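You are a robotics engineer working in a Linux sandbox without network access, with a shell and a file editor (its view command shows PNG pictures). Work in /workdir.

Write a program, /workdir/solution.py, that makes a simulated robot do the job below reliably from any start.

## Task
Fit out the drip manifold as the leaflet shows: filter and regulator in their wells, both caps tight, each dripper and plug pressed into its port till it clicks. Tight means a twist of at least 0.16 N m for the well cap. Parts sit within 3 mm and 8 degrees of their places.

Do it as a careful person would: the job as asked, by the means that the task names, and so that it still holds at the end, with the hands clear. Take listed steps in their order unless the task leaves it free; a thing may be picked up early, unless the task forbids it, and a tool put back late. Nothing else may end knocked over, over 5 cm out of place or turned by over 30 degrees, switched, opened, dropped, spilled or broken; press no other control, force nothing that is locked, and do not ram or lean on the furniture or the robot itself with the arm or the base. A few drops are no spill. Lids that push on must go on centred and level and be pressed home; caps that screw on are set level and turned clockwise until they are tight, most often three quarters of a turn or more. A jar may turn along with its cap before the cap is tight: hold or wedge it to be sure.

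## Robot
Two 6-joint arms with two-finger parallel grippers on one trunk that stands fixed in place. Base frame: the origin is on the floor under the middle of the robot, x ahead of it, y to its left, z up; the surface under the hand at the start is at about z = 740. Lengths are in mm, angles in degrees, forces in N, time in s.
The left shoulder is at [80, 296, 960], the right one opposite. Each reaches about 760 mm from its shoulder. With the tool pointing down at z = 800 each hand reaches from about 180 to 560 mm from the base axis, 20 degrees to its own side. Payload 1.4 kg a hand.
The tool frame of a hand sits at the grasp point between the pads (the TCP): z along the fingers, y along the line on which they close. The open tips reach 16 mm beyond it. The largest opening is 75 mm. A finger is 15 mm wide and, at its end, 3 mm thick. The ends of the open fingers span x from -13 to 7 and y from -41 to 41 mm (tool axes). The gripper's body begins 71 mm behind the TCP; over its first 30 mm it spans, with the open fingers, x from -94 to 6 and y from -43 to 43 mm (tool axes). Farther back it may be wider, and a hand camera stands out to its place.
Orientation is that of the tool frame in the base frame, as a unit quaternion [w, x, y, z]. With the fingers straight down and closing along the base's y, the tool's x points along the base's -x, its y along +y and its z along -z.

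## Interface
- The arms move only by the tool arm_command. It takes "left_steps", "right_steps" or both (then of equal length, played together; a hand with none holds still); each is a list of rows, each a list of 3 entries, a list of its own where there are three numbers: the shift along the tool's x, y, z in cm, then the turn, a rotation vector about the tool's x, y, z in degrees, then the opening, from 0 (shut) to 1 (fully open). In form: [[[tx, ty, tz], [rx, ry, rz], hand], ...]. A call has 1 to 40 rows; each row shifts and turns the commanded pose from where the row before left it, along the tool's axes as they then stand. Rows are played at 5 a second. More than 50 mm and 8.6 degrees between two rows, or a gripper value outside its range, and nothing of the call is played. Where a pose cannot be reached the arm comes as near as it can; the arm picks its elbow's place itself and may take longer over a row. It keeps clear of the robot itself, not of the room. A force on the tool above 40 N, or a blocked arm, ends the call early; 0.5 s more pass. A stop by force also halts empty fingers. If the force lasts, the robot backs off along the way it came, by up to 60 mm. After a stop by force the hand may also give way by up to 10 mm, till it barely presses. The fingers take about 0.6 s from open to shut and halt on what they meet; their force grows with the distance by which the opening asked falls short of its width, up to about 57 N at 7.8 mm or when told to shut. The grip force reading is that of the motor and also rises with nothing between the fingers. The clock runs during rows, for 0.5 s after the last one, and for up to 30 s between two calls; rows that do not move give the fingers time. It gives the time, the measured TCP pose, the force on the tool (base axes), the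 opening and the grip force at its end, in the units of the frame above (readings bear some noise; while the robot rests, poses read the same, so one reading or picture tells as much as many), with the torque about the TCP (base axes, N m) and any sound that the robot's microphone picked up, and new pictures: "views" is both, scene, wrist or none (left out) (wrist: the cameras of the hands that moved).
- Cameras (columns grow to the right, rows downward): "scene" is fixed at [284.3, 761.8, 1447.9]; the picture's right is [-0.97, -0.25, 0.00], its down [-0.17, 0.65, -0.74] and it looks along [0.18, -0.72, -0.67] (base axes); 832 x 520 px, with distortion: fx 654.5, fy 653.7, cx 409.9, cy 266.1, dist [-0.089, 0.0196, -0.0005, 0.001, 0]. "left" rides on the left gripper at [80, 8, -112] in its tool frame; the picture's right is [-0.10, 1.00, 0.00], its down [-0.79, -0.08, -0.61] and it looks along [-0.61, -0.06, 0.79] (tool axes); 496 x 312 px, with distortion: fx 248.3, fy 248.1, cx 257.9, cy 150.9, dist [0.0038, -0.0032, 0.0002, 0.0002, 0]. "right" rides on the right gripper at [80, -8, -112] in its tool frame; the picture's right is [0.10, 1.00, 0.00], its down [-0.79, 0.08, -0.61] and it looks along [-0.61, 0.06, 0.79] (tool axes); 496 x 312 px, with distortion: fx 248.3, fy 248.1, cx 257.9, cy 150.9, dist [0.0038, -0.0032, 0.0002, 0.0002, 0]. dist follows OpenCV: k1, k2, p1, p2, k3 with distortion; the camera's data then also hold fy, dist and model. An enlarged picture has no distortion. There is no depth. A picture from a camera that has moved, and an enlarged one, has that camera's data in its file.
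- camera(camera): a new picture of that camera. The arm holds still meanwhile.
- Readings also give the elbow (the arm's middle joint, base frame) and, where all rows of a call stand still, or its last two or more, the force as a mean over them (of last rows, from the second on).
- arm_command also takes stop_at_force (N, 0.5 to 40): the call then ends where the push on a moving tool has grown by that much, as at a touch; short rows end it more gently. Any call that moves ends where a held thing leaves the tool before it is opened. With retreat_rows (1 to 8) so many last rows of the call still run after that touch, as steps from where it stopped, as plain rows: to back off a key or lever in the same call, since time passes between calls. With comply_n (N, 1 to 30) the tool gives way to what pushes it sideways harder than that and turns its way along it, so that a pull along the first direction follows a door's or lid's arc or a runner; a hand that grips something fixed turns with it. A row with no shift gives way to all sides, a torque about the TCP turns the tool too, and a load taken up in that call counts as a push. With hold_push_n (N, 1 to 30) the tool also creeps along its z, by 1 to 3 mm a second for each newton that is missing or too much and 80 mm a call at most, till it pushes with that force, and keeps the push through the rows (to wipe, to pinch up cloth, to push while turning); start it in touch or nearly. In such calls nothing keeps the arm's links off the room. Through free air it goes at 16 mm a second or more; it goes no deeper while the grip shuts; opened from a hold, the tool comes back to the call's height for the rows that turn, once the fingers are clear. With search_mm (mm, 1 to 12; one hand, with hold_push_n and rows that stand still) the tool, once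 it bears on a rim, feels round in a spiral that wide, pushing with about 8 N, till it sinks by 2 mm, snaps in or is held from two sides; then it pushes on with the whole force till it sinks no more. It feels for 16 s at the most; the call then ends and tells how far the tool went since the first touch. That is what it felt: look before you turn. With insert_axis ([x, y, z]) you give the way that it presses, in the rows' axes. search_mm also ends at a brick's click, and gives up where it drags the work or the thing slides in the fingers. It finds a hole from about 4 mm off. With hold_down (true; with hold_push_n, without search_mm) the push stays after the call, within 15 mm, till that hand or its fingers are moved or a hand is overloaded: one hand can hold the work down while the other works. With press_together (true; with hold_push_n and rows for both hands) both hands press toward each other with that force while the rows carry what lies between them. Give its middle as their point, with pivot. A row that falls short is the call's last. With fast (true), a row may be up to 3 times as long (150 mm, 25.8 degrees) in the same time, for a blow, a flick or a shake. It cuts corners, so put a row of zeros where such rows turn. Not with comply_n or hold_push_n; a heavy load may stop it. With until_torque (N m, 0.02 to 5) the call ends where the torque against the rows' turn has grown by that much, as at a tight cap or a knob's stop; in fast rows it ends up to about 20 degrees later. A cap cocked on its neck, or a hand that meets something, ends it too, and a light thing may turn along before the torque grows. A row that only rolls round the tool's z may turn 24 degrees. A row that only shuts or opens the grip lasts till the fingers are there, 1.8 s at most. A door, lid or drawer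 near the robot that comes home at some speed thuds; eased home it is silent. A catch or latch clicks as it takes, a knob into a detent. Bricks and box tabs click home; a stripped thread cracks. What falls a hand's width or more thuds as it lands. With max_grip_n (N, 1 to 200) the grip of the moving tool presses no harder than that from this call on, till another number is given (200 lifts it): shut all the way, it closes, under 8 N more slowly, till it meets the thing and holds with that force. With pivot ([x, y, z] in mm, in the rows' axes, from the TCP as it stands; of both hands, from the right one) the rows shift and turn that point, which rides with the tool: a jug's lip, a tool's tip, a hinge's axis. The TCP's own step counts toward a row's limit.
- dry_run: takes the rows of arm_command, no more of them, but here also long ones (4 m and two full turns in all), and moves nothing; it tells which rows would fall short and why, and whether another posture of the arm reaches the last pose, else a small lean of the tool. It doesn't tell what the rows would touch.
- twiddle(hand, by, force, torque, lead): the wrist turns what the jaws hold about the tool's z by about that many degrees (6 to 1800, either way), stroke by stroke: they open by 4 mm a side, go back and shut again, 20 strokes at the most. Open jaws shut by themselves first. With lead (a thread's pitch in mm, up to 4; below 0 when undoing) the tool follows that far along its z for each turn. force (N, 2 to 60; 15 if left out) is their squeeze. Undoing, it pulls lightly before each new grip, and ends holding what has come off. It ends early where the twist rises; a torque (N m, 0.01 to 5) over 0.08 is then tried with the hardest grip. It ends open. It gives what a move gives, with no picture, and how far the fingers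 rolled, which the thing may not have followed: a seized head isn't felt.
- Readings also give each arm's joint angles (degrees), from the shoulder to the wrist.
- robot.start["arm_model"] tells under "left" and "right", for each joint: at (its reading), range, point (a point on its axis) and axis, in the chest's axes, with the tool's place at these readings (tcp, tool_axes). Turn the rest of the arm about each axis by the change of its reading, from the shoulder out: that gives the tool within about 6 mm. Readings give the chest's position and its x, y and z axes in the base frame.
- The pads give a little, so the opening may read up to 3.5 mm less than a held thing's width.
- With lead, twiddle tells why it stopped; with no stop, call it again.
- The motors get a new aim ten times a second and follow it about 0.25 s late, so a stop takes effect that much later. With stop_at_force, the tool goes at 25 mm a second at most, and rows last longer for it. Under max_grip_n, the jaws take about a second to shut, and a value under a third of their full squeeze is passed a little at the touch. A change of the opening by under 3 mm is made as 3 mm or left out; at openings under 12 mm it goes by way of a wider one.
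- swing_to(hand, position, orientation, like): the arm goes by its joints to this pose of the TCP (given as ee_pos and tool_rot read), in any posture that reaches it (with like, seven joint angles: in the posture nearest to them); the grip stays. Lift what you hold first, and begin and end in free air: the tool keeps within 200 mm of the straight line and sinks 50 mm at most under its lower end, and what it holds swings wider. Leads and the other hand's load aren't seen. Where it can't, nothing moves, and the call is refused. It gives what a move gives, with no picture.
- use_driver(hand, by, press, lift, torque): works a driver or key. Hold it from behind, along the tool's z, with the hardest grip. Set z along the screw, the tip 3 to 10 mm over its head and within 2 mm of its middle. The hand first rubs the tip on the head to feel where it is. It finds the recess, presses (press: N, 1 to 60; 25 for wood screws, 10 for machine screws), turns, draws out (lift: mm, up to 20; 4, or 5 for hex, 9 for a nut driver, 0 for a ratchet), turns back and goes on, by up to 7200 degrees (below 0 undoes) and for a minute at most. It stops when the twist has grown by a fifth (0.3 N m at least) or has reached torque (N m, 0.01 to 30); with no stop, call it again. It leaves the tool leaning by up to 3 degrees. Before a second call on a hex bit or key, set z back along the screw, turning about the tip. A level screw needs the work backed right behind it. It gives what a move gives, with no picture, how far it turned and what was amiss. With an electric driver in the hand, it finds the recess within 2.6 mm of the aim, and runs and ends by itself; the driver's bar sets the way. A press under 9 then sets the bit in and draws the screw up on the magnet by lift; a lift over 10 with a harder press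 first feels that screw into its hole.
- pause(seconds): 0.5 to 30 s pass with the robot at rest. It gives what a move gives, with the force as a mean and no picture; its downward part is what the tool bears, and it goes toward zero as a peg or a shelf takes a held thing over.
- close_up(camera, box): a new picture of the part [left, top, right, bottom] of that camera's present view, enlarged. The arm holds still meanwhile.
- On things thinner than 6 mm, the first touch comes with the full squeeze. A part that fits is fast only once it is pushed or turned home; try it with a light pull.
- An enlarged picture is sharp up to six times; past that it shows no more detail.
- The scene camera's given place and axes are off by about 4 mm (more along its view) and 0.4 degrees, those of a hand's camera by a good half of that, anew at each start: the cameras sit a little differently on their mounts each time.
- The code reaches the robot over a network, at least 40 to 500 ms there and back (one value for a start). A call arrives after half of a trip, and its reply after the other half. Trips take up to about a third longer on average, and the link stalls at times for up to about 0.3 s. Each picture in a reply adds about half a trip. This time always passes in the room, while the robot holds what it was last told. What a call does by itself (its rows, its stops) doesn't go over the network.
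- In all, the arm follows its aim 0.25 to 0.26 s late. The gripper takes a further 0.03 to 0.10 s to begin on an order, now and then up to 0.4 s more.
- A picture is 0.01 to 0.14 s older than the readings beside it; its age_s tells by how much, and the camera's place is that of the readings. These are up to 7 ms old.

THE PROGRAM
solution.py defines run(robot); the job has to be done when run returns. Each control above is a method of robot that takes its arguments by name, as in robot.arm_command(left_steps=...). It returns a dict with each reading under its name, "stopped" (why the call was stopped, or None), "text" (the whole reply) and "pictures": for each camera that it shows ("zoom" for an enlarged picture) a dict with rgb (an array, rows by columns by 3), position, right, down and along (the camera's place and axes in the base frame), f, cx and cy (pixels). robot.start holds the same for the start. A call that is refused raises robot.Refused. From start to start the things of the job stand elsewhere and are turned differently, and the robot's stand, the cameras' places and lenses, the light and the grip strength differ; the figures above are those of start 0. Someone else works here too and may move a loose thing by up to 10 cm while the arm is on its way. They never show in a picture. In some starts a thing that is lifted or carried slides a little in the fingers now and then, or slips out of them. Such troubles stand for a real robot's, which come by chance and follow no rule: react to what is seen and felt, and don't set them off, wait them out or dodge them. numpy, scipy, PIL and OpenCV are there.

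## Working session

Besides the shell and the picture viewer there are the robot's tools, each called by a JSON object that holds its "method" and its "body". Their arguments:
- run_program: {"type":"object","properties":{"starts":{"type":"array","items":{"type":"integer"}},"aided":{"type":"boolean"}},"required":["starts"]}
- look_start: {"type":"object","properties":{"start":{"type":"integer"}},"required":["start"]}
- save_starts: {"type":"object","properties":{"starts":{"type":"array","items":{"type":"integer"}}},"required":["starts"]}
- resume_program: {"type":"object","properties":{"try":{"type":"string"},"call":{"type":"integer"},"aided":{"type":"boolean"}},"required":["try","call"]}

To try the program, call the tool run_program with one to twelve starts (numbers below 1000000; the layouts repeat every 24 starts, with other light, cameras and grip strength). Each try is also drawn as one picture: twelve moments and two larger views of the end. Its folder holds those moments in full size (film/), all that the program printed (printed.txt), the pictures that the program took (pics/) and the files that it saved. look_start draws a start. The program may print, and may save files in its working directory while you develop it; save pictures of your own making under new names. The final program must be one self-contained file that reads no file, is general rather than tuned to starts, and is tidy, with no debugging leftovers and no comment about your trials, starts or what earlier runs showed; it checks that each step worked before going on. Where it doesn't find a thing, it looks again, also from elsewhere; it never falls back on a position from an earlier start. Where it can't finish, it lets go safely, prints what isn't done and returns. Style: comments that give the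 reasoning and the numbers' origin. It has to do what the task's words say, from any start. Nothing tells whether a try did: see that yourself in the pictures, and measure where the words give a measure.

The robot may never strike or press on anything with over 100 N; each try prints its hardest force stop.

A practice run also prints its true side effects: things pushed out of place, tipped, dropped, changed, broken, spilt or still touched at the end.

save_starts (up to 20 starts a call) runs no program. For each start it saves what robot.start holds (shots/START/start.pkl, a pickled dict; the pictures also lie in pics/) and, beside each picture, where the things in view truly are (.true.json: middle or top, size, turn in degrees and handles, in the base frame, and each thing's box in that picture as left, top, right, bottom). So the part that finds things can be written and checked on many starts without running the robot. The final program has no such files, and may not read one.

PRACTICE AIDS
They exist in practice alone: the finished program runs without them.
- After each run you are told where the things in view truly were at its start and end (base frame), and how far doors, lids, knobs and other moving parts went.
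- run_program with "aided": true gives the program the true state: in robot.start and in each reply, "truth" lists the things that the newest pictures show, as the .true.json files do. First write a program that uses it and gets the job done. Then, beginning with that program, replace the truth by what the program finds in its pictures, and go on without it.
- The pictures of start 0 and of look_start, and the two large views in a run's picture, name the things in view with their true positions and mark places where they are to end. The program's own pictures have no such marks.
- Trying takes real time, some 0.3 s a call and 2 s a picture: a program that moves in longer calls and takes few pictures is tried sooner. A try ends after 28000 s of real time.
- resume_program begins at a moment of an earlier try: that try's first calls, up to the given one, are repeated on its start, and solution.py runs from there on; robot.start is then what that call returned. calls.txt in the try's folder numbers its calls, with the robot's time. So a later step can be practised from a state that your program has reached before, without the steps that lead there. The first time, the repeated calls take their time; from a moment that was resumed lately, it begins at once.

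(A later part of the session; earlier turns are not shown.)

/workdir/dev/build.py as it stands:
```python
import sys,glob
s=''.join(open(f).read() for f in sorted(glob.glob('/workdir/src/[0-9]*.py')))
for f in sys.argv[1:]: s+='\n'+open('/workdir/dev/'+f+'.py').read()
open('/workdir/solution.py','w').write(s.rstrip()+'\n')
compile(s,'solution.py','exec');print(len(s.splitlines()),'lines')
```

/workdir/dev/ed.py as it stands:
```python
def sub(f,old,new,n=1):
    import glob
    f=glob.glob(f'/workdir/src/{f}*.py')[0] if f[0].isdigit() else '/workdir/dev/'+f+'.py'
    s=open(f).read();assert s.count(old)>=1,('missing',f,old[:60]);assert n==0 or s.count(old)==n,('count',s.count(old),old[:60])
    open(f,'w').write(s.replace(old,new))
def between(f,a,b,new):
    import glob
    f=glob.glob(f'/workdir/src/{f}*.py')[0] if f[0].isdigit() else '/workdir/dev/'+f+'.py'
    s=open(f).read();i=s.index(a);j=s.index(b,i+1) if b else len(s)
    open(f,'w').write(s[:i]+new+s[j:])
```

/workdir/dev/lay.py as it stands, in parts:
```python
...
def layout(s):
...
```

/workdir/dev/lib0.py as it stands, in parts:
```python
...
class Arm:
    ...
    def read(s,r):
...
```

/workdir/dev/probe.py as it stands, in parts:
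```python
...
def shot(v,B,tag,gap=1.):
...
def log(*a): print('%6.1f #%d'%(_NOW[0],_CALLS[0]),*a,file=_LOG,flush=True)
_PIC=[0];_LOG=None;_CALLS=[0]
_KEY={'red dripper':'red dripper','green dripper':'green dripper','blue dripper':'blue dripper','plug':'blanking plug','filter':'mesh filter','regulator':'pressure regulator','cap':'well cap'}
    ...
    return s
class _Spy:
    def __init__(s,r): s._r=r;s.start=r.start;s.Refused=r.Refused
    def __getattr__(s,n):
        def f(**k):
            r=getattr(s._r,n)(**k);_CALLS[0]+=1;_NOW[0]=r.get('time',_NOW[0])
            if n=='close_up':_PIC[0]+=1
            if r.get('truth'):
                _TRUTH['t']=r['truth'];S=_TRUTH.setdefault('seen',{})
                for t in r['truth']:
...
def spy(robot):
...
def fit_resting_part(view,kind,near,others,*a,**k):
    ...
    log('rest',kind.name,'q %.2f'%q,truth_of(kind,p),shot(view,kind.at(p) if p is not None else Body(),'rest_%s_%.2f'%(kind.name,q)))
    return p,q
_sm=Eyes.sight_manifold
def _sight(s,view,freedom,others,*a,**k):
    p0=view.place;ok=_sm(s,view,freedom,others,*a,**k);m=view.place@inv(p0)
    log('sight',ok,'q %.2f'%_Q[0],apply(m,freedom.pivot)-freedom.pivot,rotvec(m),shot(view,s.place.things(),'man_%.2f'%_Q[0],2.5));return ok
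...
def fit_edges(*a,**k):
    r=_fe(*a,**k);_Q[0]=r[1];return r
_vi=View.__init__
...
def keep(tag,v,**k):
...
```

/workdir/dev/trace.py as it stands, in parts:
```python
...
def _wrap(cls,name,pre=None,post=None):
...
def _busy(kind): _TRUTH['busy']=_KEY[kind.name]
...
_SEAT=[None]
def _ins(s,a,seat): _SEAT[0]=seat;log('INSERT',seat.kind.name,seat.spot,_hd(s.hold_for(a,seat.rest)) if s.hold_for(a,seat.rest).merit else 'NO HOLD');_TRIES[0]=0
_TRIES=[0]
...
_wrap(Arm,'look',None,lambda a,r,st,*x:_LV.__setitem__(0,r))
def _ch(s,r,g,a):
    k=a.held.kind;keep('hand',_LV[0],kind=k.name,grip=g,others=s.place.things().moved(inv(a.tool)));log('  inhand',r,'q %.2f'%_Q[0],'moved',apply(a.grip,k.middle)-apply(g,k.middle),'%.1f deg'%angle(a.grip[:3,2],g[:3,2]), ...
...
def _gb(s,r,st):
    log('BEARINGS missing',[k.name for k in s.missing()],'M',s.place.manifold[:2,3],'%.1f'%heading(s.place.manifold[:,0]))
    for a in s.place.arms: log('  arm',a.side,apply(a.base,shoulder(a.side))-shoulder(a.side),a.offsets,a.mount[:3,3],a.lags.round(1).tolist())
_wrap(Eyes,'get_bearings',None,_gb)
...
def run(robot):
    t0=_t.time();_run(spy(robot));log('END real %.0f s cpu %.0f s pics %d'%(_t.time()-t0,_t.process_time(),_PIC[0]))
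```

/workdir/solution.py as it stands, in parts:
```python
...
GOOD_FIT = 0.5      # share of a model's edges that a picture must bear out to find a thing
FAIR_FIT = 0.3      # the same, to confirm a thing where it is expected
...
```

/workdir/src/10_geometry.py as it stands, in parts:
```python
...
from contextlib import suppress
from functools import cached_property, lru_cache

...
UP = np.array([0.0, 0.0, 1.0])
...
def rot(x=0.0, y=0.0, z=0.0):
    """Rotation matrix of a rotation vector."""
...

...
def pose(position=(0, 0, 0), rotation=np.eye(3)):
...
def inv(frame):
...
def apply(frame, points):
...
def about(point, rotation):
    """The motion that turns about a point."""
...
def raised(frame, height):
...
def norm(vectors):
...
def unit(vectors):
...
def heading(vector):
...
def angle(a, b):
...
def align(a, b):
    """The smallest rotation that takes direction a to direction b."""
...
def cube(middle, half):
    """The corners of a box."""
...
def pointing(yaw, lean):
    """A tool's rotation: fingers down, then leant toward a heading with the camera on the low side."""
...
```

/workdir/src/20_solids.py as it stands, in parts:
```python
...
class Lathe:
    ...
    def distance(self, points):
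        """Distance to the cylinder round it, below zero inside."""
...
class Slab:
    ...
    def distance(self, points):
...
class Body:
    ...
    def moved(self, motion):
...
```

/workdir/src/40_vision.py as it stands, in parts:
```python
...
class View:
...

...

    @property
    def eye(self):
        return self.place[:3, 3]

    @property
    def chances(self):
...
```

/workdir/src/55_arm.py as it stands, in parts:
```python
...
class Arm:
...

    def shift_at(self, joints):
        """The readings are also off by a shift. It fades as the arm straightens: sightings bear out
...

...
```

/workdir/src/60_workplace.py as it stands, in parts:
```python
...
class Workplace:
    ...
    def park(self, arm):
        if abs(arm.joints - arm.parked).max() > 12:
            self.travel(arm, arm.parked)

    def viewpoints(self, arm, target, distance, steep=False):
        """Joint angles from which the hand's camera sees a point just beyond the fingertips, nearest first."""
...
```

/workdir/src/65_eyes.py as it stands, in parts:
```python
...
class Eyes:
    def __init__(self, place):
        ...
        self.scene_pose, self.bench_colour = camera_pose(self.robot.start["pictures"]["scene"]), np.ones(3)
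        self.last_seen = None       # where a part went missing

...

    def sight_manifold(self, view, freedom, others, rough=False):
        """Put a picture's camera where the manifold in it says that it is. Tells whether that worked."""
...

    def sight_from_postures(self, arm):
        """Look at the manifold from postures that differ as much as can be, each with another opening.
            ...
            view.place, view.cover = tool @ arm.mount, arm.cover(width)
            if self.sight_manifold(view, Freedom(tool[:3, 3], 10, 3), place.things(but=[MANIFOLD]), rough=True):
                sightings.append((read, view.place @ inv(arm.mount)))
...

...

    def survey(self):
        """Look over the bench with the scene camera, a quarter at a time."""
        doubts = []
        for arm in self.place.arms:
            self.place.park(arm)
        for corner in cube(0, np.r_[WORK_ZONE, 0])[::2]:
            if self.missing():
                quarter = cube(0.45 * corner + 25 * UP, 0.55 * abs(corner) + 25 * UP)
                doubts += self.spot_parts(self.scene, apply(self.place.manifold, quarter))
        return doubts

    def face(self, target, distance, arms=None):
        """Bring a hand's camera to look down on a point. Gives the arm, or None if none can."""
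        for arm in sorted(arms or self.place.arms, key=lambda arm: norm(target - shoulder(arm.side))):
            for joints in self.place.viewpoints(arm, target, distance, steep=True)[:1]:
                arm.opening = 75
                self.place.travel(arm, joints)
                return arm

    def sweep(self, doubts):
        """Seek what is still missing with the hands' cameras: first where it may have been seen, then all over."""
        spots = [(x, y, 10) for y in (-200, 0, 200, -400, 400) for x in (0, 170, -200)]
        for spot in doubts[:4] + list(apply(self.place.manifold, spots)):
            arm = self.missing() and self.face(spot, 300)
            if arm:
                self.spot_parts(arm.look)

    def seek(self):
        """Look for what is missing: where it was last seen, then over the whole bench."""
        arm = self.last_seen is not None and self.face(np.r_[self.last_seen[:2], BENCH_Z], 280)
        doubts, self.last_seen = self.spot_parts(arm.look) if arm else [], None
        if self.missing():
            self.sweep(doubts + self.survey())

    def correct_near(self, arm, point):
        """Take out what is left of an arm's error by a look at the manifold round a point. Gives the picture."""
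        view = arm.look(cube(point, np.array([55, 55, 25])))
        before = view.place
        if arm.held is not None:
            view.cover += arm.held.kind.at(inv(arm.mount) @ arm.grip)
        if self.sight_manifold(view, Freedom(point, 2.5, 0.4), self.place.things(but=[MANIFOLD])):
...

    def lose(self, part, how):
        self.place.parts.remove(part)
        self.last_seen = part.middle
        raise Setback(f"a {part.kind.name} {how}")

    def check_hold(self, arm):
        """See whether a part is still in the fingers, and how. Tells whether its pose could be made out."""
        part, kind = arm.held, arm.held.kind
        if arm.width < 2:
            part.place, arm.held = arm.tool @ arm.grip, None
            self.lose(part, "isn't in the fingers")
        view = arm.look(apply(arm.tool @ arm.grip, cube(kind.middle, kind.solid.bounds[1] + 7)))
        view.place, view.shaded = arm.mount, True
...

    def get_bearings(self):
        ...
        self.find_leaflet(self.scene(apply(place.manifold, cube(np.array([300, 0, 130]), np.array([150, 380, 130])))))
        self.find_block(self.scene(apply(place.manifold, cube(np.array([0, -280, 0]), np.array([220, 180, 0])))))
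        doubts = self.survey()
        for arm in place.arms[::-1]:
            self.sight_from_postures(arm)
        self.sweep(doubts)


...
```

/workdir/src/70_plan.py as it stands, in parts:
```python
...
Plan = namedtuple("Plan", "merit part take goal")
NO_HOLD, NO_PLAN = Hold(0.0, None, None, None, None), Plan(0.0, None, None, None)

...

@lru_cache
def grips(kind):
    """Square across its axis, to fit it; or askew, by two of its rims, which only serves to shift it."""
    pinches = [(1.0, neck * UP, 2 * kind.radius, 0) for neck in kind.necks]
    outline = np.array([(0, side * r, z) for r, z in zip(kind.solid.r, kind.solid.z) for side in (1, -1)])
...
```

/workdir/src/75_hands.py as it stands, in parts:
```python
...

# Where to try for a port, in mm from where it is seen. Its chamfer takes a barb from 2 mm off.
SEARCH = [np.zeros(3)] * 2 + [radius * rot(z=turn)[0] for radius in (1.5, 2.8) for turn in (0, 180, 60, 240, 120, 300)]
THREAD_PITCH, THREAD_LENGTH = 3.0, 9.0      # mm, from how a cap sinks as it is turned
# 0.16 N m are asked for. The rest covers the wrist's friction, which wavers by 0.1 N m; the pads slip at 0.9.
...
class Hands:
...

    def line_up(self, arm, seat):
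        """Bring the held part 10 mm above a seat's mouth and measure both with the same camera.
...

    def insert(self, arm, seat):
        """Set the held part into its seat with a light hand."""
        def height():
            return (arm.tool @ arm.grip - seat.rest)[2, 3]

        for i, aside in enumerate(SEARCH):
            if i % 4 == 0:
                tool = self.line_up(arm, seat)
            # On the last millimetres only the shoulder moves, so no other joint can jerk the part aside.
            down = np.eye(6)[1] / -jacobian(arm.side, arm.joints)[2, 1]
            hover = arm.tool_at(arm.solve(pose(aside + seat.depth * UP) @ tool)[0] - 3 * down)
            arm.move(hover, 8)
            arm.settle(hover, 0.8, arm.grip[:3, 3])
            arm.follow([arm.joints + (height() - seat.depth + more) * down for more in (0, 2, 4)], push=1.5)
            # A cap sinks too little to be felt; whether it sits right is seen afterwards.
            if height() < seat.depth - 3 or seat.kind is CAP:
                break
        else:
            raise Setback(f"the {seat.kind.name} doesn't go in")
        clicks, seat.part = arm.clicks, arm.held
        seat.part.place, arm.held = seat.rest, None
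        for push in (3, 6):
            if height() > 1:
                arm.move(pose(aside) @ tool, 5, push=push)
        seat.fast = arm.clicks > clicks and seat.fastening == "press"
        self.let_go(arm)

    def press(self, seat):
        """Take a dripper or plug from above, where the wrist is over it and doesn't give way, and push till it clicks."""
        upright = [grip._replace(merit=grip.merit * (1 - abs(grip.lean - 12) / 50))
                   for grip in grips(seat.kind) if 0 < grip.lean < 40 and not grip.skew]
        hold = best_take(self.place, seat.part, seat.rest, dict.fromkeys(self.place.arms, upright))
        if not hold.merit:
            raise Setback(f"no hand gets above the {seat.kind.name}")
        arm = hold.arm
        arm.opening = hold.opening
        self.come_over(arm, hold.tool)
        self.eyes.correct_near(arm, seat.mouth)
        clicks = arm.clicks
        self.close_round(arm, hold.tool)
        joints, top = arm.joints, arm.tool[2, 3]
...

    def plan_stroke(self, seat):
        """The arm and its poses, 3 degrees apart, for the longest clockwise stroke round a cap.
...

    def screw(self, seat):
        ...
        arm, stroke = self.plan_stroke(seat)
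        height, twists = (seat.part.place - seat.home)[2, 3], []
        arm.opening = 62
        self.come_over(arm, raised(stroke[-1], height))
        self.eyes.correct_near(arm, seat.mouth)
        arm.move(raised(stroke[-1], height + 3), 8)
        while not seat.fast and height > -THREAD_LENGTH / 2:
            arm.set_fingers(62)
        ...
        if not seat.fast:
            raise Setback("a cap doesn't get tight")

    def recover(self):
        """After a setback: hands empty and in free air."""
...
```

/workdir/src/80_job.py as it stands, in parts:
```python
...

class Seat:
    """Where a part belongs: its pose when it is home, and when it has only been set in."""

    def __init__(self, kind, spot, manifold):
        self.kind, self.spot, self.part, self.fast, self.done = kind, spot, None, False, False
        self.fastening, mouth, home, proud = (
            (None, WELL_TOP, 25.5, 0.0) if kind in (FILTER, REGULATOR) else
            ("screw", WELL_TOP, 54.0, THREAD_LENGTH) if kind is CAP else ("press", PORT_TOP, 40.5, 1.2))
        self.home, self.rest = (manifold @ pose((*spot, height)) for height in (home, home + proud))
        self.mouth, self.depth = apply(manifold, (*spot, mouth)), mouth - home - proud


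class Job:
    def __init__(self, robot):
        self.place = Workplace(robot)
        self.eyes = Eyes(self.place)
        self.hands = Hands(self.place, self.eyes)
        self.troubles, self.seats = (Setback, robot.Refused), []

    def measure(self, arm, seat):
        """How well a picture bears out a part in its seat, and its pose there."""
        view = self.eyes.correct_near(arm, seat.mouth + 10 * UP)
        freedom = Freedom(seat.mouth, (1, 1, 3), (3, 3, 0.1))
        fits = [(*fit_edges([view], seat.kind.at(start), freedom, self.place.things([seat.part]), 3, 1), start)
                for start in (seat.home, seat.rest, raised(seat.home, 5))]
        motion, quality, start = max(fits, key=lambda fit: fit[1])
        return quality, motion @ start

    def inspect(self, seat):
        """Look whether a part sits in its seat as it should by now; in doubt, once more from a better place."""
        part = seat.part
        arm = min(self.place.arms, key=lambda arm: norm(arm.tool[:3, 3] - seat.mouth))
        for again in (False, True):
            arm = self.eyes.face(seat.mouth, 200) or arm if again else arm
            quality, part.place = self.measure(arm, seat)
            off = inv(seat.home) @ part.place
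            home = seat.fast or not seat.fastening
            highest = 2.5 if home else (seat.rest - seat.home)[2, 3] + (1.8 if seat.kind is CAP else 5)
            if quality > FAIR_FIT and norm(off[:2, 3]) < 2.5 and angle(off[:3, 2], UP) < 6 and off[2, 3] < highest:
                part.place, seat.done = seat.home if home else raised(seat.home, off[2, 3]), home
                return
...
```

```bash
cd /workdir && python - <<'EOF'
import sys;sys.path.insert(0,'dev')
from ed import *
between('65','    def sight_manifold(','    def sight_from_postures','''    def sight_manifold(self, view, freedom, rough=False):
        """Put a picture's camera where the manifold in it says that it is. Tells whether that worked."""
        body, others = Body(MANIFOLD, self.place.manifold), self.place.things(but=[MANIFOLD])
        start = fit_colours(view, body + Body(PIPE, self.place.manifold), freedom) if rough else np.eye(4)
        motion, quality = max((fit_edges([view], body, freedom, others, reach, 2.5, start) for reach in (3, 7)),
                              key=lambda fit: fit[1])
        if quality > GOOD_FIT:
            view.place = inv(motion) @ view.place
        return quality > GOOD_FIT

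''')
sub('65','Freedom(tool[:3, 3], 10, 3), place.things(but=[MANIFOLD]), rough=True)','Freedom(tool[:3, 3], 12, 3.5), rough=True)')
between('65','    def survey(self):','    def lose(self','''    def survey(self):
        """Look over the bench with the scene camera, a quarter at a time."""
        doubts = []
        for arm in self.place.arms:
            self.place.park(arm)
        self.find_block(self.scene(apply(self.place.manifold, cube(np.array([0, -280, 0]), np.array([220, 180, 0])))))
        for corner in cube(0, np.r_[WORK_ZONE, 0])[::2]:
            if self.missing():
                quarter = cube(0.45 * corner + 25 * UP, 0.55 * abs(corner) + 25 * UP)
                doubts += self.spot_parts(self.scene, apply(self.place.manifold, quarter))
        return doubts

    def face(self, target, distance, slant=0, count=1):
        """Bring a hand's camera to look at a point from about that slant, one after the other from up to
        `count` sides. Yields the arm each time."""
        eyes = []
        for arm in sorted(self.place.arms, key=lambda arm: norm(target - shoulder(arm.side)) + 100 * arm.is_parked):
            for joints in self.place.viewpoints(arm, target, distance, slant):
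                eye = (arm.tool_at(joints) @ arm.mount)[:3, 3]
                if len(eyes) < count and all(angle(eye - target, other - target) > 25 for other in eyes):
                    eyes.append(eye)
                    arm.opening = 75
                    self.place.travel(arm, joints)
                    yield arm

    def sweep(self, spots, kinds):
        """Look at one spot after another with the hands' cameras, while a part of some kinds is missing."""
        for spot in spots:
            if set(kinds) & set(self.missing()):
                for arm in self.face(spot, 300):
                    self.spot_parts(arm.look)

    def seek(self, kinds):
        """Look for missing parts: where one was last seen, with the scene camera, where that was in doubt, all over."""
        self.sweep(self.last_seen[-1:], kinds)
        if set(kinds) & set(self.missing()):
            spots = [(x, y, 10) for y in (-200, 0, 200, -400, 400) for x in (0, 170, -200)]
            self.sweep(self.survey()[:4] + list(apply(self.place.manifold, spots)), kinds)

    def correct_near(self, arm, point):
        """Take out what is left of an arm's error by a look at the manifold round a point,
        or else at all of it. Gives the picture."""
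        for points, spread in ((cube(point, np.array([55, 55, 25])), 2.5), (None, 6)):
            view = arm.look(points)
            before = view.place
            if arm.held is not None:
                view.cover += arm.held.kind.at(inv(arm.mount) @ arm.grip)
            if self.sight_manifold(view, Freedom(point, spread, spread / 6), rough=points is None):
                arm.local = view.place @ inv(before) @ arm.local
                return view
        raise Setback("the manifold can't be made out")

    def sits_right(self, arm, seat):
        """Look whether a part is in its seat, straight and as deep as it should be by now."""
        view, kind = self.correct_near(arm, seat.mouth + 10 * UP), seat.kind
        view.shaded, others = True, self.place.things([seat.part])
        fit = best_fit(refit(view, kind, start, (0.3, 0.3, 3), (2, 2, 0.1), others)
                       for start in (seat.home, raised(seat.rest, 1), raised(seat.home, 6)))
        height, tilt = (fit.place - seat.home)[2, 3], angle(fit.place[:3, 2], UP)
        aside = norm((apply(fit.place, kind.middle) - seat.mouth)[:2])
        right = fit.quality > GOOD_FIT and aside < 2.5 and tilt < 6 and -2.5 < height < seat.highest()
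        if right:
            seat.part.place = raised(seat.home, height)
        return right

    def look_again(self, arm, part):
        """Bring a loose part's pose up to date. Gives the motion from the old pose to the new."""
        view = even_out(arm.look(cube(part.middle, part.kind.height / 2 + 16)), self.place.things())
        found, quality = fit_resting_part(view, part.kind, part.middle, self.place.things([part]))
        if quality < FAIR_FIT:
            self.lose(part, "isn't where it was")
        motion = (pose(apply(found, part.kind.middle) - part.middle)
                  @ about(part.middle, align(part.place[:3, 2], found[:3, 2])))
        part.place = motion @ part.place
        return motion

''')
sub('65','self.last_seen = None       # where a part went missing','self.last_seen = []         # where parts went missing')
sub('65','self.last_seen = part.middle','self.last_seen.append(np.r_[part.middle[:2], BENCH_Z + 10])')
sub('65','''        self.find_block(self.scene(apply(place.manifold, cube(np.array([0, -280, 0]), np.array([220, 180, 0])))))
        doubts = self.survey()
        for arm in place.arms[::-1]:
            self.sight_from_postures(arm)
        self.sweep(doubts)
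''','''        self.survey()
        for arm in place.arms[::-1]:
            self.sight_from_postures(arm)
        self.seek(KINDS)
''')
sub('55','''    def shift_at(self''','''    @property
    def is_parked(self):
        return abs(self.joints - self.parked).max() < 12

    def shift_at(self''')
sub('60','if abs(arm.joints - arm.parked).max() > 12:','if not arm.is_parked:')
between('60','    def viewpoints(self',None,'''    def viewpoints(self, arm, target, distance, slant=0):
        """Joint angles from which the hand's camera sees a point just beyond the fingertips. Those come first
        that are near and look at about that slant from straight down."""
        sight = unit(np.array([-0.42, 0.0, 0.9]))
        tools = np.array([pose(target, pointing(yaw, lean)) @ pose(-arm.mount[:3, 3] - distance * sight)
                          for yaw in range(-150, 151, 15) for lean in range(-40, 61, 10)])
        tools = tools[(self.room(arm, tools, 75, up_to=30) > 25) & (arm.solve(tools)[1] > 4)]
        joints = arm.solve(tools)[0]
        off = abs(np.degrees(np.arccos(-tools[:, 2, :3] @ sight)) - slant)
        return list(joints[np.argsort(abs(joints - arm.joints).max(1) + 5 * off)])


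''')

# ---- hands
between('75','# Where to try for a port','THREAD_PITCH','''# Where to try for a port, in mm from where it is seen: away from the camera, which is the unsure
# direction, and across. The port's chamfer takes a barb from 2 mm off.
SEARCH = [(0, 0), (0, 0), (2, 0), (-2, 0), (0, 0), (0, 1.7), (0, -1.7), (4, 0), (-4, 0), (2, 1.7), (-2, -1.7), (2, -1.7), (-2, 1.7)]
''')
between('75','    def insert(self','    def plan_stroke','''    def insert(self, arm, seat):
        """Set the held part into its seat with a light hand, and let go once it is down."""
        def height():
            return (arm.tool @ arm.grip - seat.rest)[2, 3]

        clicks = arm.clicks
        for i, offset in enumerate(SEARCH):
            if i % 4 == 0:
                tool = self.line_up(arm, seat)
            aside = rot(z=heading(seat.mouth - (tool @ arm.mount)[:3, 3])) @ (*offset, 0)
            # On the last millimetres only the shoulder moves, so no other joint can jerk the part aside.
            down = np.eye(6)[1] / -jacobian(arm.side, arm.joints)[2, 1]
            hover = arm.tool_at(arm.solve(pose(aside + seat.depth * UP) @ tool)[0] - 3 * down)
            arm.move(hover, 8)
            arm.settle(hover, 0.8, arm.grip[:3, 3])
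            arm.follow([arm.joints + (height() - seat.depth + more) * down for more in (0, 2, 4)], push=1.5)
            # A cap sinks too little for its entry to be felt.
            if height() < seat.depth - 3 or seat.kind is CAP:
                for push in (3, 6):
                    if height() > 1:
                        arm.move(pose(aside) @ tool, 5, push=push)
                self.eyes.feel_hold(arm)
                if height() < 2.5:
                    seat.part, seat.fast = arm.held, seat.fastening == "press" and arm.clicks > clicks
                    seat.part.place = seat.rest
                    return self.let_go(arm)
                arm.move(raised(arm.tool, seat.depth - height()), 8, touching=True)
        raise Setback(f"the {seat.kind.name} doesn't go in")

    def confirm(self, arm, seat):
        if not self.eyes.sits_right(arm, seat):
            raise Setback(f"the {seat.kind.name} doesn't seem to sit right")

    def press(self, seat):
        """Take a dripper or plug from above, where the wrist is over it and doesn't give way, and push till it clicks."""
        upright = [grip._replace(merit=grip.merit * (1 - abs(grip.lean - 12) / 50))
                   for grip in grips(seat.kind) if 0 < grip.lean < 40 and not grip.skew]
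        hold = best_take(self.place, seat.part, seat.rest, dict.fromkeys(self.place.arms, upright))
        if not hold.merit:
            raise Setback(f"no hand gets above the {seat.kind.name}")
        arm = hold.arm
        arm.opening = hold.opening
        self.come_over(arm, hold.tool)
        self.confirm(arm, seat)
        clicks = arm.clicks
        self.close_round(arm, hold.tool)
        joints, top = arm.joints, arm.tool[2, 3]
        # A fit takes up to 25 N, and friction swallows some. At a reading of 40 N the robot would back off.
        for push in range(14, 45, 5):
            if arm.clicks > clicks or arm.width < 2 or arm.tool[2, 3] < top - 6 or norm(arm.reply[arm.side + "_force"]) > 34:
                break
            arm.follow([joints] * 2, push=push)
        seat.fast = arm.clicks > clicks
        self.let_go(arm)
        if not seat.fast:
            raise Setback(f"the {seat.kind.name} didn't click")
        self.confirm(arm, seat)

''')
sub('75','''        height, twists = (seat.part.place - seat.home)[2, 3], []
        arm.opening = 62
        self.come_over(arm, raised(stroke[-1], height))
        self.eyes.correct_near(arm, seat.mouth)
''','''        arm.opening = 62
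        self.come_over(arm, raised(stroke[-1], THREAD_LENGTH))
        self.confirm(arm, seat)
        height, twists = (seat.part.place - seat.home)[2, 3], []
''')
sub('75','''            raise Setback("a cap doesn't get tight")
''','''            raise Setback("a cap doesn't get tight")
        self.confirm(arm, seat)
''')
sub('75','''    def line_up(self''','''    def rake(self, part, stroke):
        """Reach over a part with shut fingers, bear on it lightly and draw it along."""
        arm = stroke.arm
        arm.opening = RAKE_OPENING
        self.come_over(arm, stroke.start)
        part_was = part.middle
        self.eyes.look_again(arm, part)
        if norm(part.middle - part_was) > 12:
            raise Setback(f"the {part.kind.name} lies otherwise than it seemed")
        start, end = (pose(part.middle - part_was) @ tool for tool in (stroke.start, stroke.end))
        arm.move(raised(start, 15), 8)
        arm.settle(raised(start, 15), 2.0)
        arm.move(start, 4, touching=True)
        arm.move(end, 4, touching=True)
        part.place = end @ inv(start) @ part.place
        arm.move(raised(end, HOVER), 10)
        self.eyes.look_again(arm, part)

    def line_up(self''')
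sub('65','''    def check_hold(self, arm):
        """See whether a part is still in the fingers, and how. Tells whether its pose could be made out."""
        part, kind = arm.held, arm.held.kind
        if arm.width < 2:
            part.place, arm.held = arm.tool @ arm.grip, None
            self.lose(part, "isn't in the fingers")
''','''    def feel_hold(self, arm):
        if arm.width < 2:
            part, arm.held = arm.held, None
            part.place = arm.tool @ arm.grip
            self.lose(part, "isn't in the fingers")

    def check_hold(self, arm):
        """See whether a part is still in the fingers, and how. Tells whether its pose could be made out."""
        self.feel_hold(arm)
        kind = arm.held.kind
''')

# ---- job
between('80','class Seat:',None,'''class Seat:
    """Where a part belongs: its pose when it is home, and when it has only been set in."""

    def __init__(self, kind, spot, manifold):
        self.kind, self.part, self.fast, self.done = kind, None, False, False
        self.fastening, mouth, home, self.proud = (
            (None, WELL_TOP, 25.5, 0.0) if kind in (FILTER, REGULATOR) else
            ("screw", WELL_TOP, 54.0, THREAD_LENGTH) if kind is CAP else ("press", PORT_TOP, 40.5, 1.2))
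        self.home, self.rest = (manifold @ pose((*spot, height)) for height in (home, home + self.proud))
        self.mouth, self.depth = apply(manifold, (*spot, mouth)), mouth - home - self.proud

    def highest(self):
        """How far above home its part may be by now. A barb is in its port while it is 2 mm deep."""
        return 2.5 if self.fast or not self.fastening else self.proud + max(self.depth - 2, 1.8)


class Job:
    def __init__(self, robot):
        self.place = Workplace(robot)
        self.eyes = Eyes(self.place)
        self.hands = Hands(self.place, self.eyes)
        self.troubles, self.seats = (Setback, robot.Refused), []

    def inspect(self, seat):
        """Look at a seat from up to three sides. A part that none of them shows rightly in it counts as loose again."""
        for arm in self.eyes.face(seat.mouth + 10 * UP, 220, slant=45, count=3):
            if self.eyes.sits_right(arm, seat):
                return
        part, seat.part, seat.fast = seat.part, None, False
        self.eyes.lose(part, "isn't in its seat")

    def loose(self, kind):
        return [part for part in self.place.parts if part.kind is kind and all(seat.part is not part for seat in self.seats)]

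    def make_handier(self, choices, least=0.0):
        """Move one of some parts, each with its grips for its seat, to where it is easier to take: by
        carrying it or else by raking it. Tells whether there was a way that has more than the least merit."""
        for plan in ranked(plan_shifting(self.place, part, for_seat) for part, for_seat in choices)[:1]:
            if plan.merit > max(least, 0.1):
                self.hands.pick_up(plan.part, plan.take)
                self.hands.set_down(plan.take.arm, plan.goal)
                return True
        for stroke in ranked(plan_raking(self.place, part) for part, _ in choices if least < 0.15)[:1]:
            self.hands.rake(stroke.part, stroke)
            return True
        return False

    def gather(self):
        """Bring nearer each part that no hand would get at once the manifold is full."""
        for part in list(self.place.parts):
            full = copy(self.place)
            full.parts = [part] + [Part(seat.kind, seat.home) for seat in self.seats
                                   if KINDS.index(seat.kind) < KINDS.index(part.kind)]
            if best_take(full, part, part.place, dict.fromkeys(full.arms, grips(part.kind))).merit < 0.2:
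                seat = next(seat for seat in self.seats if seat.kind is part.kind)
                self.make_handier([(part, grips_at_seat(full, part, seat.rest))])

    def fetch(self, seats):
        """Bring a part to one of some seats, or to a place from which it can be brought there."""
        place, kind = self.place, seats[0].kind
        self.eyes.seek([kind])
        if not self.loose(kind):
            raise Setback(f"no {kind.name} is to be seen")
        pairs = [(part, seat, grips_at_seat(place, part, seat.rest)) for part in self.loose(kind) for seat in seats]
        take, part, seat = max(((best_take(place, part, part.place, choices), part, seat) for part, seat, choices in pairs),
                               key=lambda choice: choice[0].merit)
        if take.merit < 0.35 and self.make_handier([pair[::2] for pair in pairs[::len(seats)]], take.merit):
            return
        if not take.merit:
            self.eyes.lose(part, "seems to lie where no hand gets at it")
        self.hands.pick_up(part, take)
        self.hands.insert(take.arm, seat)

    def fill(self, seats):
        """Do one of the leaflet's steps. What was begun before a setback is first looked at afresh."""
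        for seat in seats:
            if seat.part is not None and not seat.done:
                self.inspect(seat)
        for _ in range(12):     # a part takes two rounds, and one more each time it is shifted
            left = sorted((seat for seat in seats if not seat.done), key=lambda seat: seat.part is None)
            if not left:
                return
            if left[0].part is None:
                self.fetch(left)
            else:
                finish = {"press": self.hands.press, "screw": self.hands.screw}.get(left[0].fastening)
                (self.inspect if left[0].fast or not finish else finish)(left[0])
                left[0].done = True
        raise Setback(f"no {seats[0].kind.name} comes to lie handy")

    def persist(self, step, *arguments):
        """Do a step, starting it afresh after each setback, till the same one has come a fourth time."""
        setbacks = []
        while True:
            try:
                self.hands.recover()
                return step(*arguments)
            except self.troubles as trouble:
                setbacks.append(str(trouble))
                if len(setbacks) > 12 or setbacks.count(str(trouble)) > 3:
                    raise
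                print("Trying again:", trouble)

    def do(self):
        self.persist(self.eyes.get_bearings)
        self.seats = [Seat(kind, spot, self.place.manifold) for kind, spots in STEPS for spot in spots]
        with suppress(*self.troubles):
            self.persist(self.gather)
        for kind, _ in STEPS:
            self.persist(self.fill, [seat for seat in self.seats if seat.kind is kind])

    def stand_clear(self):
        for arm in self.place.arms:
            with suppress(*self.troubles):
                self.persist(self.place.park, arm)


def run(robot):
    job = Job(robot)
    try:
        job.do()
    except job.troubles as trouble:
        print("Giving up:", trouble)
    job.stand_clear()
    left = [seat.kind.name for seat in job.seats if not seat.done] if job.seats else ["all parts"]
    print("Not fitted: " + ", ".join(left) if left else "All parts are fitted.")
''')
sub('10','from functools','from copy import copy\nfrom functools')
s=open('src/70_plan.py').read().rstrip('\n')
open('src/70_plan.py','w').write(s+'''


def plan_raking(place, part):
    """The best stroke that draws a part to where it is nearer to an arm's easy reach, 400 mm from its shoulder,
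    and has more room. The fingers slope down beyond the part, so that their underside sweeps it along."""
    others, body, best = place.things([part]), part.kind.at(part.place), Stroke(0.0, part, None, None, None)
    tips = hand_balls("left")
    tips = (tips[:, :3] + RAKE_OPENING * tips[:, 4:] * (0, 1, 0))[tips[:, 2] > -35]
    drops = np.arange(0, 45)[:, None, None] * UP
    for arm in place.arms:
        for yaw in range(0, 360, 15):
            way = rot(z=yaw)[:, 0]
            lane = part.middle - np.linspace(0, RAKE_LENGTH, 8)[:, None] * way
            room = others.distance(lane, 60.0) - part.kind.radius
            ease = room - 0.5 * abs(norm((lane - shoulder(arm.side))[:, :2]) - 400)
            promise = merit_of(ease[-1] - ease[0], 30) * (room[2:].min() > 5)
            if promise <= best.merit:
                continue
            beyond = (body.boxes[1][0] - part.middle)[2] * UP + (part.kind.radius + 14) * way
            tools = np.array([pose(part.middle + beyond + 10 * UP, pointing(yaw, lean) @ rot(z=roll)) @ pose(-15 * UP)
                              for lean in range(0, 66, 5) for roll in range(-180, 180, 30)])
            tools = tools[arm.solve(tools)[1] > 0]
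            for tool in tools:
                # Down till the fingers are 3 mm into the part, which the soft wrist turns into about a newton.
                points = apply(tool, tips) - drops
                touch = (body.distance(points.reshape(-1, 3), 1.0).reshape(len(drops), -1) < 0) | (points[..., 2] < BENCH_Z + 7)
                tool[2, 3] -= touch.any(1).argmax() + 3
            ends = pose(-RAKE_LENGTH * way) @ tools
            gaps = [place.room(arm, each, RAKE_OPENING, [part]) for each in (tools, raised(tools, HOVER), (tools + ends) / 2, ends)]
            merits = promise * merit_of(np.min(gaps, axis=0), 8) * (0.5 - 0.5 * tools[:, 2, 2])
            if merits.max(initial=0) > best.merit:
                best = Stroke(merits.max(), part, arm, tools[merits.argmax()], ends[merits.argmax()])
    return best


''')
sub('70','''NO_HOLD, NO_PLAN =''','''Stroke = namedtuple("Stroke", "merit part arm start end")
NO_HOLD, NO_PLAN =''')
sub('70','''

@lru_cache
def grips''','''RAKE_OPENING, RAKE_LENGTH = 3.0, 70.0


@lru_cache
def grips''')
sub('75','def rake(self, part, stroke):','def rake(self, stroke):')
sub('75','''        arm = stroke.arm
        arm.opening = RAKE''','''        arm, part = stroke.arm, stroke.part
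        arm.opening = RAKE''')
sub('80','self.hands.rake(stroke.part, stroke)','self.hands.rake(stroke)')
EOF
cd dev; cat > r1.py <<'EOF'
from lay import *
import lay
for s in map(int,sys.argv[1:]):
    W=layout(s);t0=time.time();seats=[Seat(k,sp,W.manifold) for k,S in STEPS for sp in S];o=[]
    for part in W.parts:
        full=copy(W);full.parts=[part]+[Part(x.kind,x.home) for x in seats if KINDS.index(x.kind)<KINDS.index(part.kind)]
        m=best_take(full,part,part.place,dict.fromkeys(W.arms,grips(part.kind))).merit
        if m<.3:
            t1=time.time();r=plan_raking(W,part);t1=time.time()-t1;seat=next(x for x in seats if x.kind is part.kind)
            sh=plan_shifting(W,part,grips_at_seat(full,part,seat.rest))
            o.append('\n  %s %s m%.2f shift %.2f rake %.2f %.0fs'%(part.kind.name,part.middle.round(),m,sh.merit,r.merit,t1)+('' if not r.merit else ' %s q%s tip %s lean %.0f way %s'%(r.arm.side,r.arm.solve(r.start)[0].round(),(apply(r.start,15*UP)-part.middle).round(),angle(r.start[:3,2],-UP),(r.end-r.start)[:2,3].round())))
    print(s,'%.0fs'%(time.time()-t0),*o,end=' ',flush=True)
EOF
export OMP_NUM_THREADS=1 OPENBLAS_NUM_THREADS=1; (python r1.py $(seq 0 11) > ../v/r1a.txt 2>&1 &  python r1.py $(seq 12 23) > ../v/r1b.txt 2>&1; wait); cat ../v/r1a.txt ../v/r1b.txt
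```

```text
0 12s 
  plug [398. -41. 749.] m0.11 shift 0.06 rake 0.16 0s right q[ 22.  43. 117.  -7.  31.  75.] tip [ 6. 22.  5.] lean 40 way [-18. -68.] 1 2s 2 2s 3 2s 4 1s 5 2s 6 2s 7 2s 8 2s 9 2s 10 2s 11 5s 
  plug [727. -70. 749.] m0.00 shift 0.00 rake 0.56 0s right q[ 13.  87.  36.   2.  41. -84.] tip [12. 20.  7.] lean 65 way [-35. -61.] 12 2s 13 5s 
  plug [682. -47. 749.] m0.25 shift 0.13 rake 0.82 0s right q[19. 81. 36. 23. -3. 93.] tip [22.  6.  0.] lean 40 way [-68. -18.] 14 5s 
  blue dripper [656.  21. 751.] m0.29 shift 0.20 rake 0.36 0s right q[24. 82. 37. 16.  4. 85.] tip [22. 12.  1.] lean 45 way [-61. -35.] 15 1s 16 2s 17 2s 18 6s 
  plug [649. -33. 749.] m0.29 shift 0.16 rake 0.81 0s right q[ 23.  76.  42.  29.  23. -90.] tip [12. 20.  1.] lean 40 way [-35. -61.] 19 2s 20 1s 21 5s 
  plug [ 747. -338.  749.] m0.23 shift 0.13 rake 0.78 0s right q[  -2.   81.   39.   17.   12. -102.] tip [22.  6.  1.] lean 45 way [-68. -18.] 22 2s 23 5s 
  cap [778. 327. 756.] m0.00 shift 0.00 rake 0.70 0s left q[  4.  89.  31.   1.  10. -96.] tip [34.  9. 11.] lean 60 way [-68. -18.] 
```

```bash
cd /workdir && python - <<'EOF'
import sys;sys.path.insert(0,'dev')
from ed import *
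sub('70','''                # Down till the fingers are 3 mm into the part, which the soft wrist turns into about a newton.''','''                # Down till the fingers are 6 mm into the part, which the soft wrist turns into 1 or 2 N.''')
sub('70','(points[..., 2] < BENCH_Z + 7)','(points[..., 2] < BENCH_Z + 10)')
sub('70','touch.any(1).argmax() + 3','touch.any(1).argmax() + 6')
between('80','    def make_handier','    def gather','''    def make_handier(self, choices, least=0.0):
        """Move one of some parts, each with its grips for its seat, to where it is easier to take: by
        carrying it or by raking it. Tells whether there was a way with more than the least merit."""
        ways = [way for part, for_seat in choices
                for way in (plan_shifting(self.place, part, for_seat), plan_raking(self.place, part))]
        way = max(ways, key=lambda way: way.merit)
        if way.merit > least:
            (self.hands.rake if isinstance(way, Stroke) else self.hands.shift)(way)
        return way.merit > least

''')
sub('70','merits = promise * merit_of(np.min(gaps, axis=0), 8) * (0.5 - 0.5 * tools[:, 2, 2])','merits = promise * merit_of(np.min(gaps, axis=0), 8) * (0.5 - 0.5 * tools[:, 2, 2])')
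sub('70','promise = merit_of(ease[-1]','promise = 0.3 * merit_of(ease[-1]')
sub('80','.merit < 0.2:','.merit < 0.3:')
sub('75','''    def rake(self''','''    def shift(self, plan):
        self.pick_up(plan.part, plan.take)
        self.set_down(plan.take.arm, plan.goal)

    def rake(self''')
between('trace','def _ch(','def _gb','''def _truepose(s,kind,near):
    T=[t for t in _TRUTH.get('t') or [] if t['name']==_KEY[kind.name]]
    if not T or _W[0] is None: return None
    t=min(T,key=lambda t:norm(t['centre']-near));return apply(_W[0],t['centre']),t['tilt']
_W=[None]
def _ch(s,r,g,a):
    k=a.held.kind;keep('hand',_LV[0],kind=k.name,grip=g,others=s.place.things().moved(inv(a.tool)));P=a.tool@a.grip;m=apply(P,k.middle);t=_truepose(s,k,m)
    log('  inhand',r,'q %.2f'%_QH[0],'moved',(apply(a.grip,k.middle)-apply(g,k.middle)).round(1),'%.1f deg'%angle(a.grip[:3,2],g[:3,2]),'w %.1f'%a.width,'' if t is None else 'ERR %s %.0f'%((m-t[0]).round(1),angle(P[:3,2],UP)-t[1]),shot(_LV[0],k.at(a.grip),'hand'))
_wrap(Eyes,'check_hold',lambda s,a:a.grip,_ch)
_fh=fit_held_part;_QH=[0];_BF=[None];_bf=best_fit
def fit_held_part(*a):
    r=_fh(*a);_QH[0]=r.quality;return r
def best_fit(f):
    _BF[0]=_bf(f);return _BF[0]
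def _me(s,r,st,a,seat):
    f=_BF[0];e=inv(seat.home)@f.place;keep('seat',_LV[0],kind=seat.kind.name,home=seat.home,others=s.place.things([seat.part]))
    log('  sits',r,seat.kind.name,'q %.2f'%f.quality,e[:3,3].round(1),'tilt %.1f'%angle(e[:3,2],UP),_T(seat.kind,seat.mouth),shot(_LV[0],seat.kind.at(f.place),'seat'))
_wrap(Eyes,'sits_right',None,_me)
for _n in ('inspect','fetch','fill'): _wrap(Job,_n)
_wrap(Eyes,'seek',lambda s,k:s.missing() and log('SEEK',[k.name for k in s.missing()]))
_wrap(Hands,'rake',lambda s,r:(_busy(r.part.kind),log('RAKE',r.part.kind.name,r.part.middle.round(),'%.2f'%r.merit,r.arm.side,r.arm.solve(r.start)[0].round(),'lean %.0f'%angle(r.start[:3,2],-UP),(r.end-r.start)[:2,3].round())))
''')
sub('trace',"seat.kind.name,seat.spot,","seat.kind.name,seat.mouth[:2].round(),")
sub('trace',"a.offsets,a.mount[:3,3],a.lags.round(1).tolist())","a.shift.round(),a.offsets.round(1))\n    b=_TRUTH.get('seen',{}).get('dripper block')\n    if b: _W[0]=s.place.manifold@inv(pose((*b[0][:2],740),rot(z=b[0][3]+90))@pose([-10,280,0]))")
sub('trace',"    t0=_t.time();_run(spy(robot));log(","    t0=_t.time()\n    try: _run(spy(robot))\n    except _Abort: print('ABORTED')\n    log(")
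sub('probe',"            if n=='close_up':_PIC[0]+=1\n","            if n=='close_up':_PIC[0]+=1\n            if _PIC[0]>330 or _CALLS[0]>2200: raise _Abort\n")
sub('probe',"class _Spy:","class _Abort(BaseException): pass\nclass _Spy:")
sub('probe',"def _sight(s,view,freedom,others,*a,**k):\n    p0=view.place;ok=_sm(s,view,freedom,others,*a,**k)","def _sight(s,view,freedom,*a,**k):\n    p0=view.place;_Q[0]=0;ok=_sm(s,view,freedom,*a,**k)")
sub('probe',"_Q[0]=r[1];return r","_Q[0]=max(_Q[0],r[1]);return r")
sub('probe',"    return p,q\n","    return Fit(p,q)\n")
EOF
cat > dev/x7.py <<'EOF'
Job.fill=lambda s,seats:None
EOF
export OMP_NUM_THREADS=1 OPENBLAS_NUM_THREADS=1; python dev/build.py x0 probe trace x7
```

```text
2073 lines
```

{"method": "run_program", "body": {"starts": [11,23,13,27], "aided": true}}

```text
start 11: the program ran to its end; ended at 152 s after 54 calls; force stops 0; side effects: none; picture: runs/022_start11/film.png
truly, at the start (base frame, mm): mesh filter middle [292.0, 189.0, 767.0], turned -56.0 degrees; pressure regulator middle [386.0, 361.0, 767.0], turned 44.0 degrees; well cap middle [588.0, 564.0, 756.0], turned -17.0 degrees; well cap middle [619.0, 287.0, 756.0], turned -78.0 degrees; red dripper middle [571.0, 158.0, 751.0], turned -92.0 degrees; blue dripper middle [388.0, 190.0, 751.0], turned 121.0 degrees; blanking plug middle [727.0, -70.0, 749.0], turned -59.0 degrees; green dripper middle [630.0, 167.0, 751.0], turned -132.0 degrees; green dripper middle [496.0, -8.0, 751.0], turned 31.0 degrees; blanking plug middle [337.0, 115.0, 749.0], turned 116.0 degrees; red dripper middle [379.0, -176.0, 751.0], turned -64.0 degrees; blue dripper middle [653.0, -62.0, 751.0], turned 67.0 degrees; dripper block middle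 [490.0, -80.0, 749.0], turned -90.0 degrees
truly, at the end (base frame, mm): mesh filter middle [292.0, 189.0, 767.0], turned -56.0 degrees; pressure regulator middle [386.0, 361.0, 767.0], turned 44.0 degrees; well cap middle [588.0, 564.0, 756.0], turned -17.0 degrees; well cap middle [619.0, 287.0, 756.0], turned -78.0 degrees; red dripper middle [571.0, 158.0, 751.0], turned -92.0 degrees; blue dripper middle [388.0, 190.0, 751.0], turned 121.0 degrees; blanking plug middle [727.0, -70.0, 749.0], turned -59.0 degrees; green dripper middle [630.0, 167.0, 751.0], turned -132.0 degrees; green dripper middle [496.0, -8.0, 751.0], turned 31.0 degrees; blanking plug middle [337.0, 115.0, 749.0], turned 116.0 degrees; red dripper middle [379.0, -176.0, 751.0], turned -64.0 degrees; blue dripper middle [653.0, -62.0, 751.0], turned 67.0 degrees
Trying again: a plug isn't where it was
Not fitted: filter, regulator, cap, cap, red dripper, red dripper, green dripper, green dripper, blue dripper, blue dripper, plug, plug

start 23: the program ran to its end; ended at 160 s after 55 calls; force stops 0; side effects: none; picture: runs/022_start23/film.png
truly, at the start (base frame, mm): mesh filter middle [430.0, 311.0, 767.0], turned -144.0 degrees; pressure regulator middle [317.0, 130.0, 767.0], turned 89.0 degrees; well cap middle [406.0, 504.0, 756.0], turned -112.0 degrees; well cap middle [778.0, 327.0, 756.0], turned 108.0 degrees; red dripper middle [627.0, -51.0, 751.0], turned 97.0 degrees; blue dripper middle [329.0, -122.0, 751.0], turned 119.0 degrees; blanking plug middle [456.0, -321.0, 749.0], turned -154.0 degrees; green dripper middle [627.0, -146.0, 751.0], turned -8.0 degrees; green dripper middle [597.0, 37.0, 751.0], turned 136.0 degrees; blanking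 plug middle [311.0, 27.0, 749.0], turned 138.0 degrees; red dripper middle [591.0, 8.0, 751.0], turned -114.0 degrees; blue dripper middle [401.0, -286.0, 751.0], turned 142.0 degrees; dripper block middle [490.0, -180.0, 749.0], turned -90.0 degrees
truly, at the end (base frame, mm): mesh filter middle [430.0, 311.0, 767.0], turned -144.0 degrees; pressure regulator middle [317.0, 130.0, 767.0], turned 89.0 degrees; well cap middle [406.0, 504.0, 756.0], turned -112.0 degrees; well cap middle [714.0, 313.0, 756.0], turned 110.0 degrees; red dripper middle [627.0, -51.0, 751.0], turned 97.0 degrees; blue dripper middle [329.0, -122.0, 751.0], turned 119.0 degrees; blanking plug middle [456.0, -321.0, 749.0], turned -154.0 degrees; green dripper middle [627.0, -146.0, 751.0], turned -8.0 degrees; green dripper middle [597.0, 37.0, 751.0], turned 136.0 degrees; blanking plug middle [311.0, 27.0, 749.0], turned 138.0 degrees; red dripper middle [591.0, 8.0, 751.0], turned -114.0 degrees; blue dripper middle [401.0, -286.0, 751.0], turned 142.0 degrees
Not fitted: filter, regulator, cap, cap, red dripper, red dripper, green dripper, green dripper, blue dripper, blue dripper, plug, plug

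start 13: the program ran to its end; ended at 166 s after 58 calls; force stops 0; side effects: none; picture: runs/022_start13/film.png
truly, at the start (base frame, mm): mesh filter middle [641.0, 283.0, 767.0], turned 27.0 degrees; pressure regulator middle [380.0, 393.0, 767.0], turned 116.0 degrees; well cap middle [292.0, 220.0, 756.0], turned 89.0 degrees; well cap middle [371.0, 319.0, 756.0], turned 49.0 degrees; red dripper middle [329.0, 91.0, 751.0], turned -33.0 degrees; blue dripper middle [417.0, -290.0, 751.0], turned 104.0 degrees; blanking plug middle [682.0, -47.0, 749.0], turned 155.0 degrees; green dripper middle [492.0, -280.0, 751.0], turned -9.0 degrees; green dripper middle [581.0, 4.0, 751.0], turned 94.0 degrees; blanking plug middle [335.0, -212.0, 749.0], turned 99.0 degrees; red dripper middle [624.0, -188.0, 751.0], turned 52.0 degrees; blue dripper middle [392.0, 89.0, 751.0], turned -60.0 degrees; dripper block middle [490.0, -180.0, 749.0], turned -90.0 degrees
truly, at the end (base frame, mm): mesh filter middle [641.0, 283.0, 767.0], turned 27.0 degrees; pressure regulator middle [380.0, 393.0, 767.0], turned 116.0 degrees; well cap middle [292.0, 220.0, 756.0], turned 89.0 degrees; well cap middle [371.0, 319.0, 756.0], turned 49.0 degrees; red dripper middle [329.0, 91.0, 751.0], turned -33.0 degrees; blue dripper middle [417.0, -290.0, 751.0], turned 104.0 degrees; blanking plug middle [643.0, -55.0, 749.0], turned -143.0 degrees; green dripper middle [492.0, -280.0, 751.0], turned -9.0 degrees; green dripper middle [581.0, 4.0, 751.0], turned 94.0 degrees; blanking plug middle [335.0, -212.0, 749.0], turned 99.0 degrees; red dripper middle [624.0, -188.0, 751.0], turned 52.0 degrees; blue dripper middle [392.0, 89.0, 751.0],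 turned -60.0 degrees
Trying again: a plug isn't where it was
Not fitted: filter, regulator, cap, cap, red dripper, red dripper, green dripper, green dripper, blue dripper, blue dripper, plug, plug

start 27: the program ran to its end; ended at 137 s after 52 calls; force stops 0; side effects: none; picture: runs/022_start27/film.png
truly, at the start (base frame, mm): mesh filter middle [337.0, 117.0, 767.0], turned 17.0 degrees; pressure regulator middle [496.0, 390.0, 767.0], turned -67.0 degrees; well cap middle [311.0, 295.0, 756.0], turned 160.0 degrees; well cap middle [422.0, 473.0, 756.0], turned 62.0 degrees; red dripper middle [336.0, -245.0, 751.0], turned -127.0 degrees; blue dripper middle [371.0, -95.0, 751.0], turned 31.0 degrees; blanking plug middle [623.0, -145.0, 749.0], turned 106.0 degrees; green dripper middle [605.0, -83.0, 751.0], turned 100.0 degrees; green dripper middle [350.0, -9.0, 751.0], turned -120.0 degrees; blanking plug middle [647.0, -266.0, 749.0], turned -114.0 degrees; red dripper middle [379.0, -13.0, 751.0], turned 179.0 degrees; blue dripper middle [493.0, -269.0, 751.0], turned 145.0 degrees; dripper block middle [490.0, -180.0, 749.0], turned -90.0 degrees
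truly, at the end (base frame, mm): mesh filter middle [337.0, 117.0, 767.0], turned 17.0 degrees; pressure regulator middle [496.0, 390.0, 767.0], turned -67.0 degrees; well cap middle [311.0, 295.0, 756.0], turned 160.0 degrees; well cap middle [422.0, 473.0, 756.0], turned 62.0 degrees; red dripper middle [336.0, -245.0, 751.0], turned -127.0 degrees; blue dripper middle [371.0, -95.0, 751.0], turned 31.0 degrees; blanking plug middle [623.0, -145.0, 749.0], turned 106.0 degrees; green dripper middle [605.0, -83.0, 751.0], turned 100.0 degrees; green dripper middle [350.0, -9.0, 751.0], turned -120.0 degrees; blanking plug middle [647.0, -266.0, 749.0], turned -114.0 degrees; red dripper middle [379.0, -13.0, 751.0], turned 179.0 degrees; blue dripper middle [493.0, -269.0, 751.0], turned 145.0 degrees
Not fitted: filter, regulator, cap, cap, red dripper, red dripper, green dripper, green dripper, blue dripper, blue dripper, plug, plug
```

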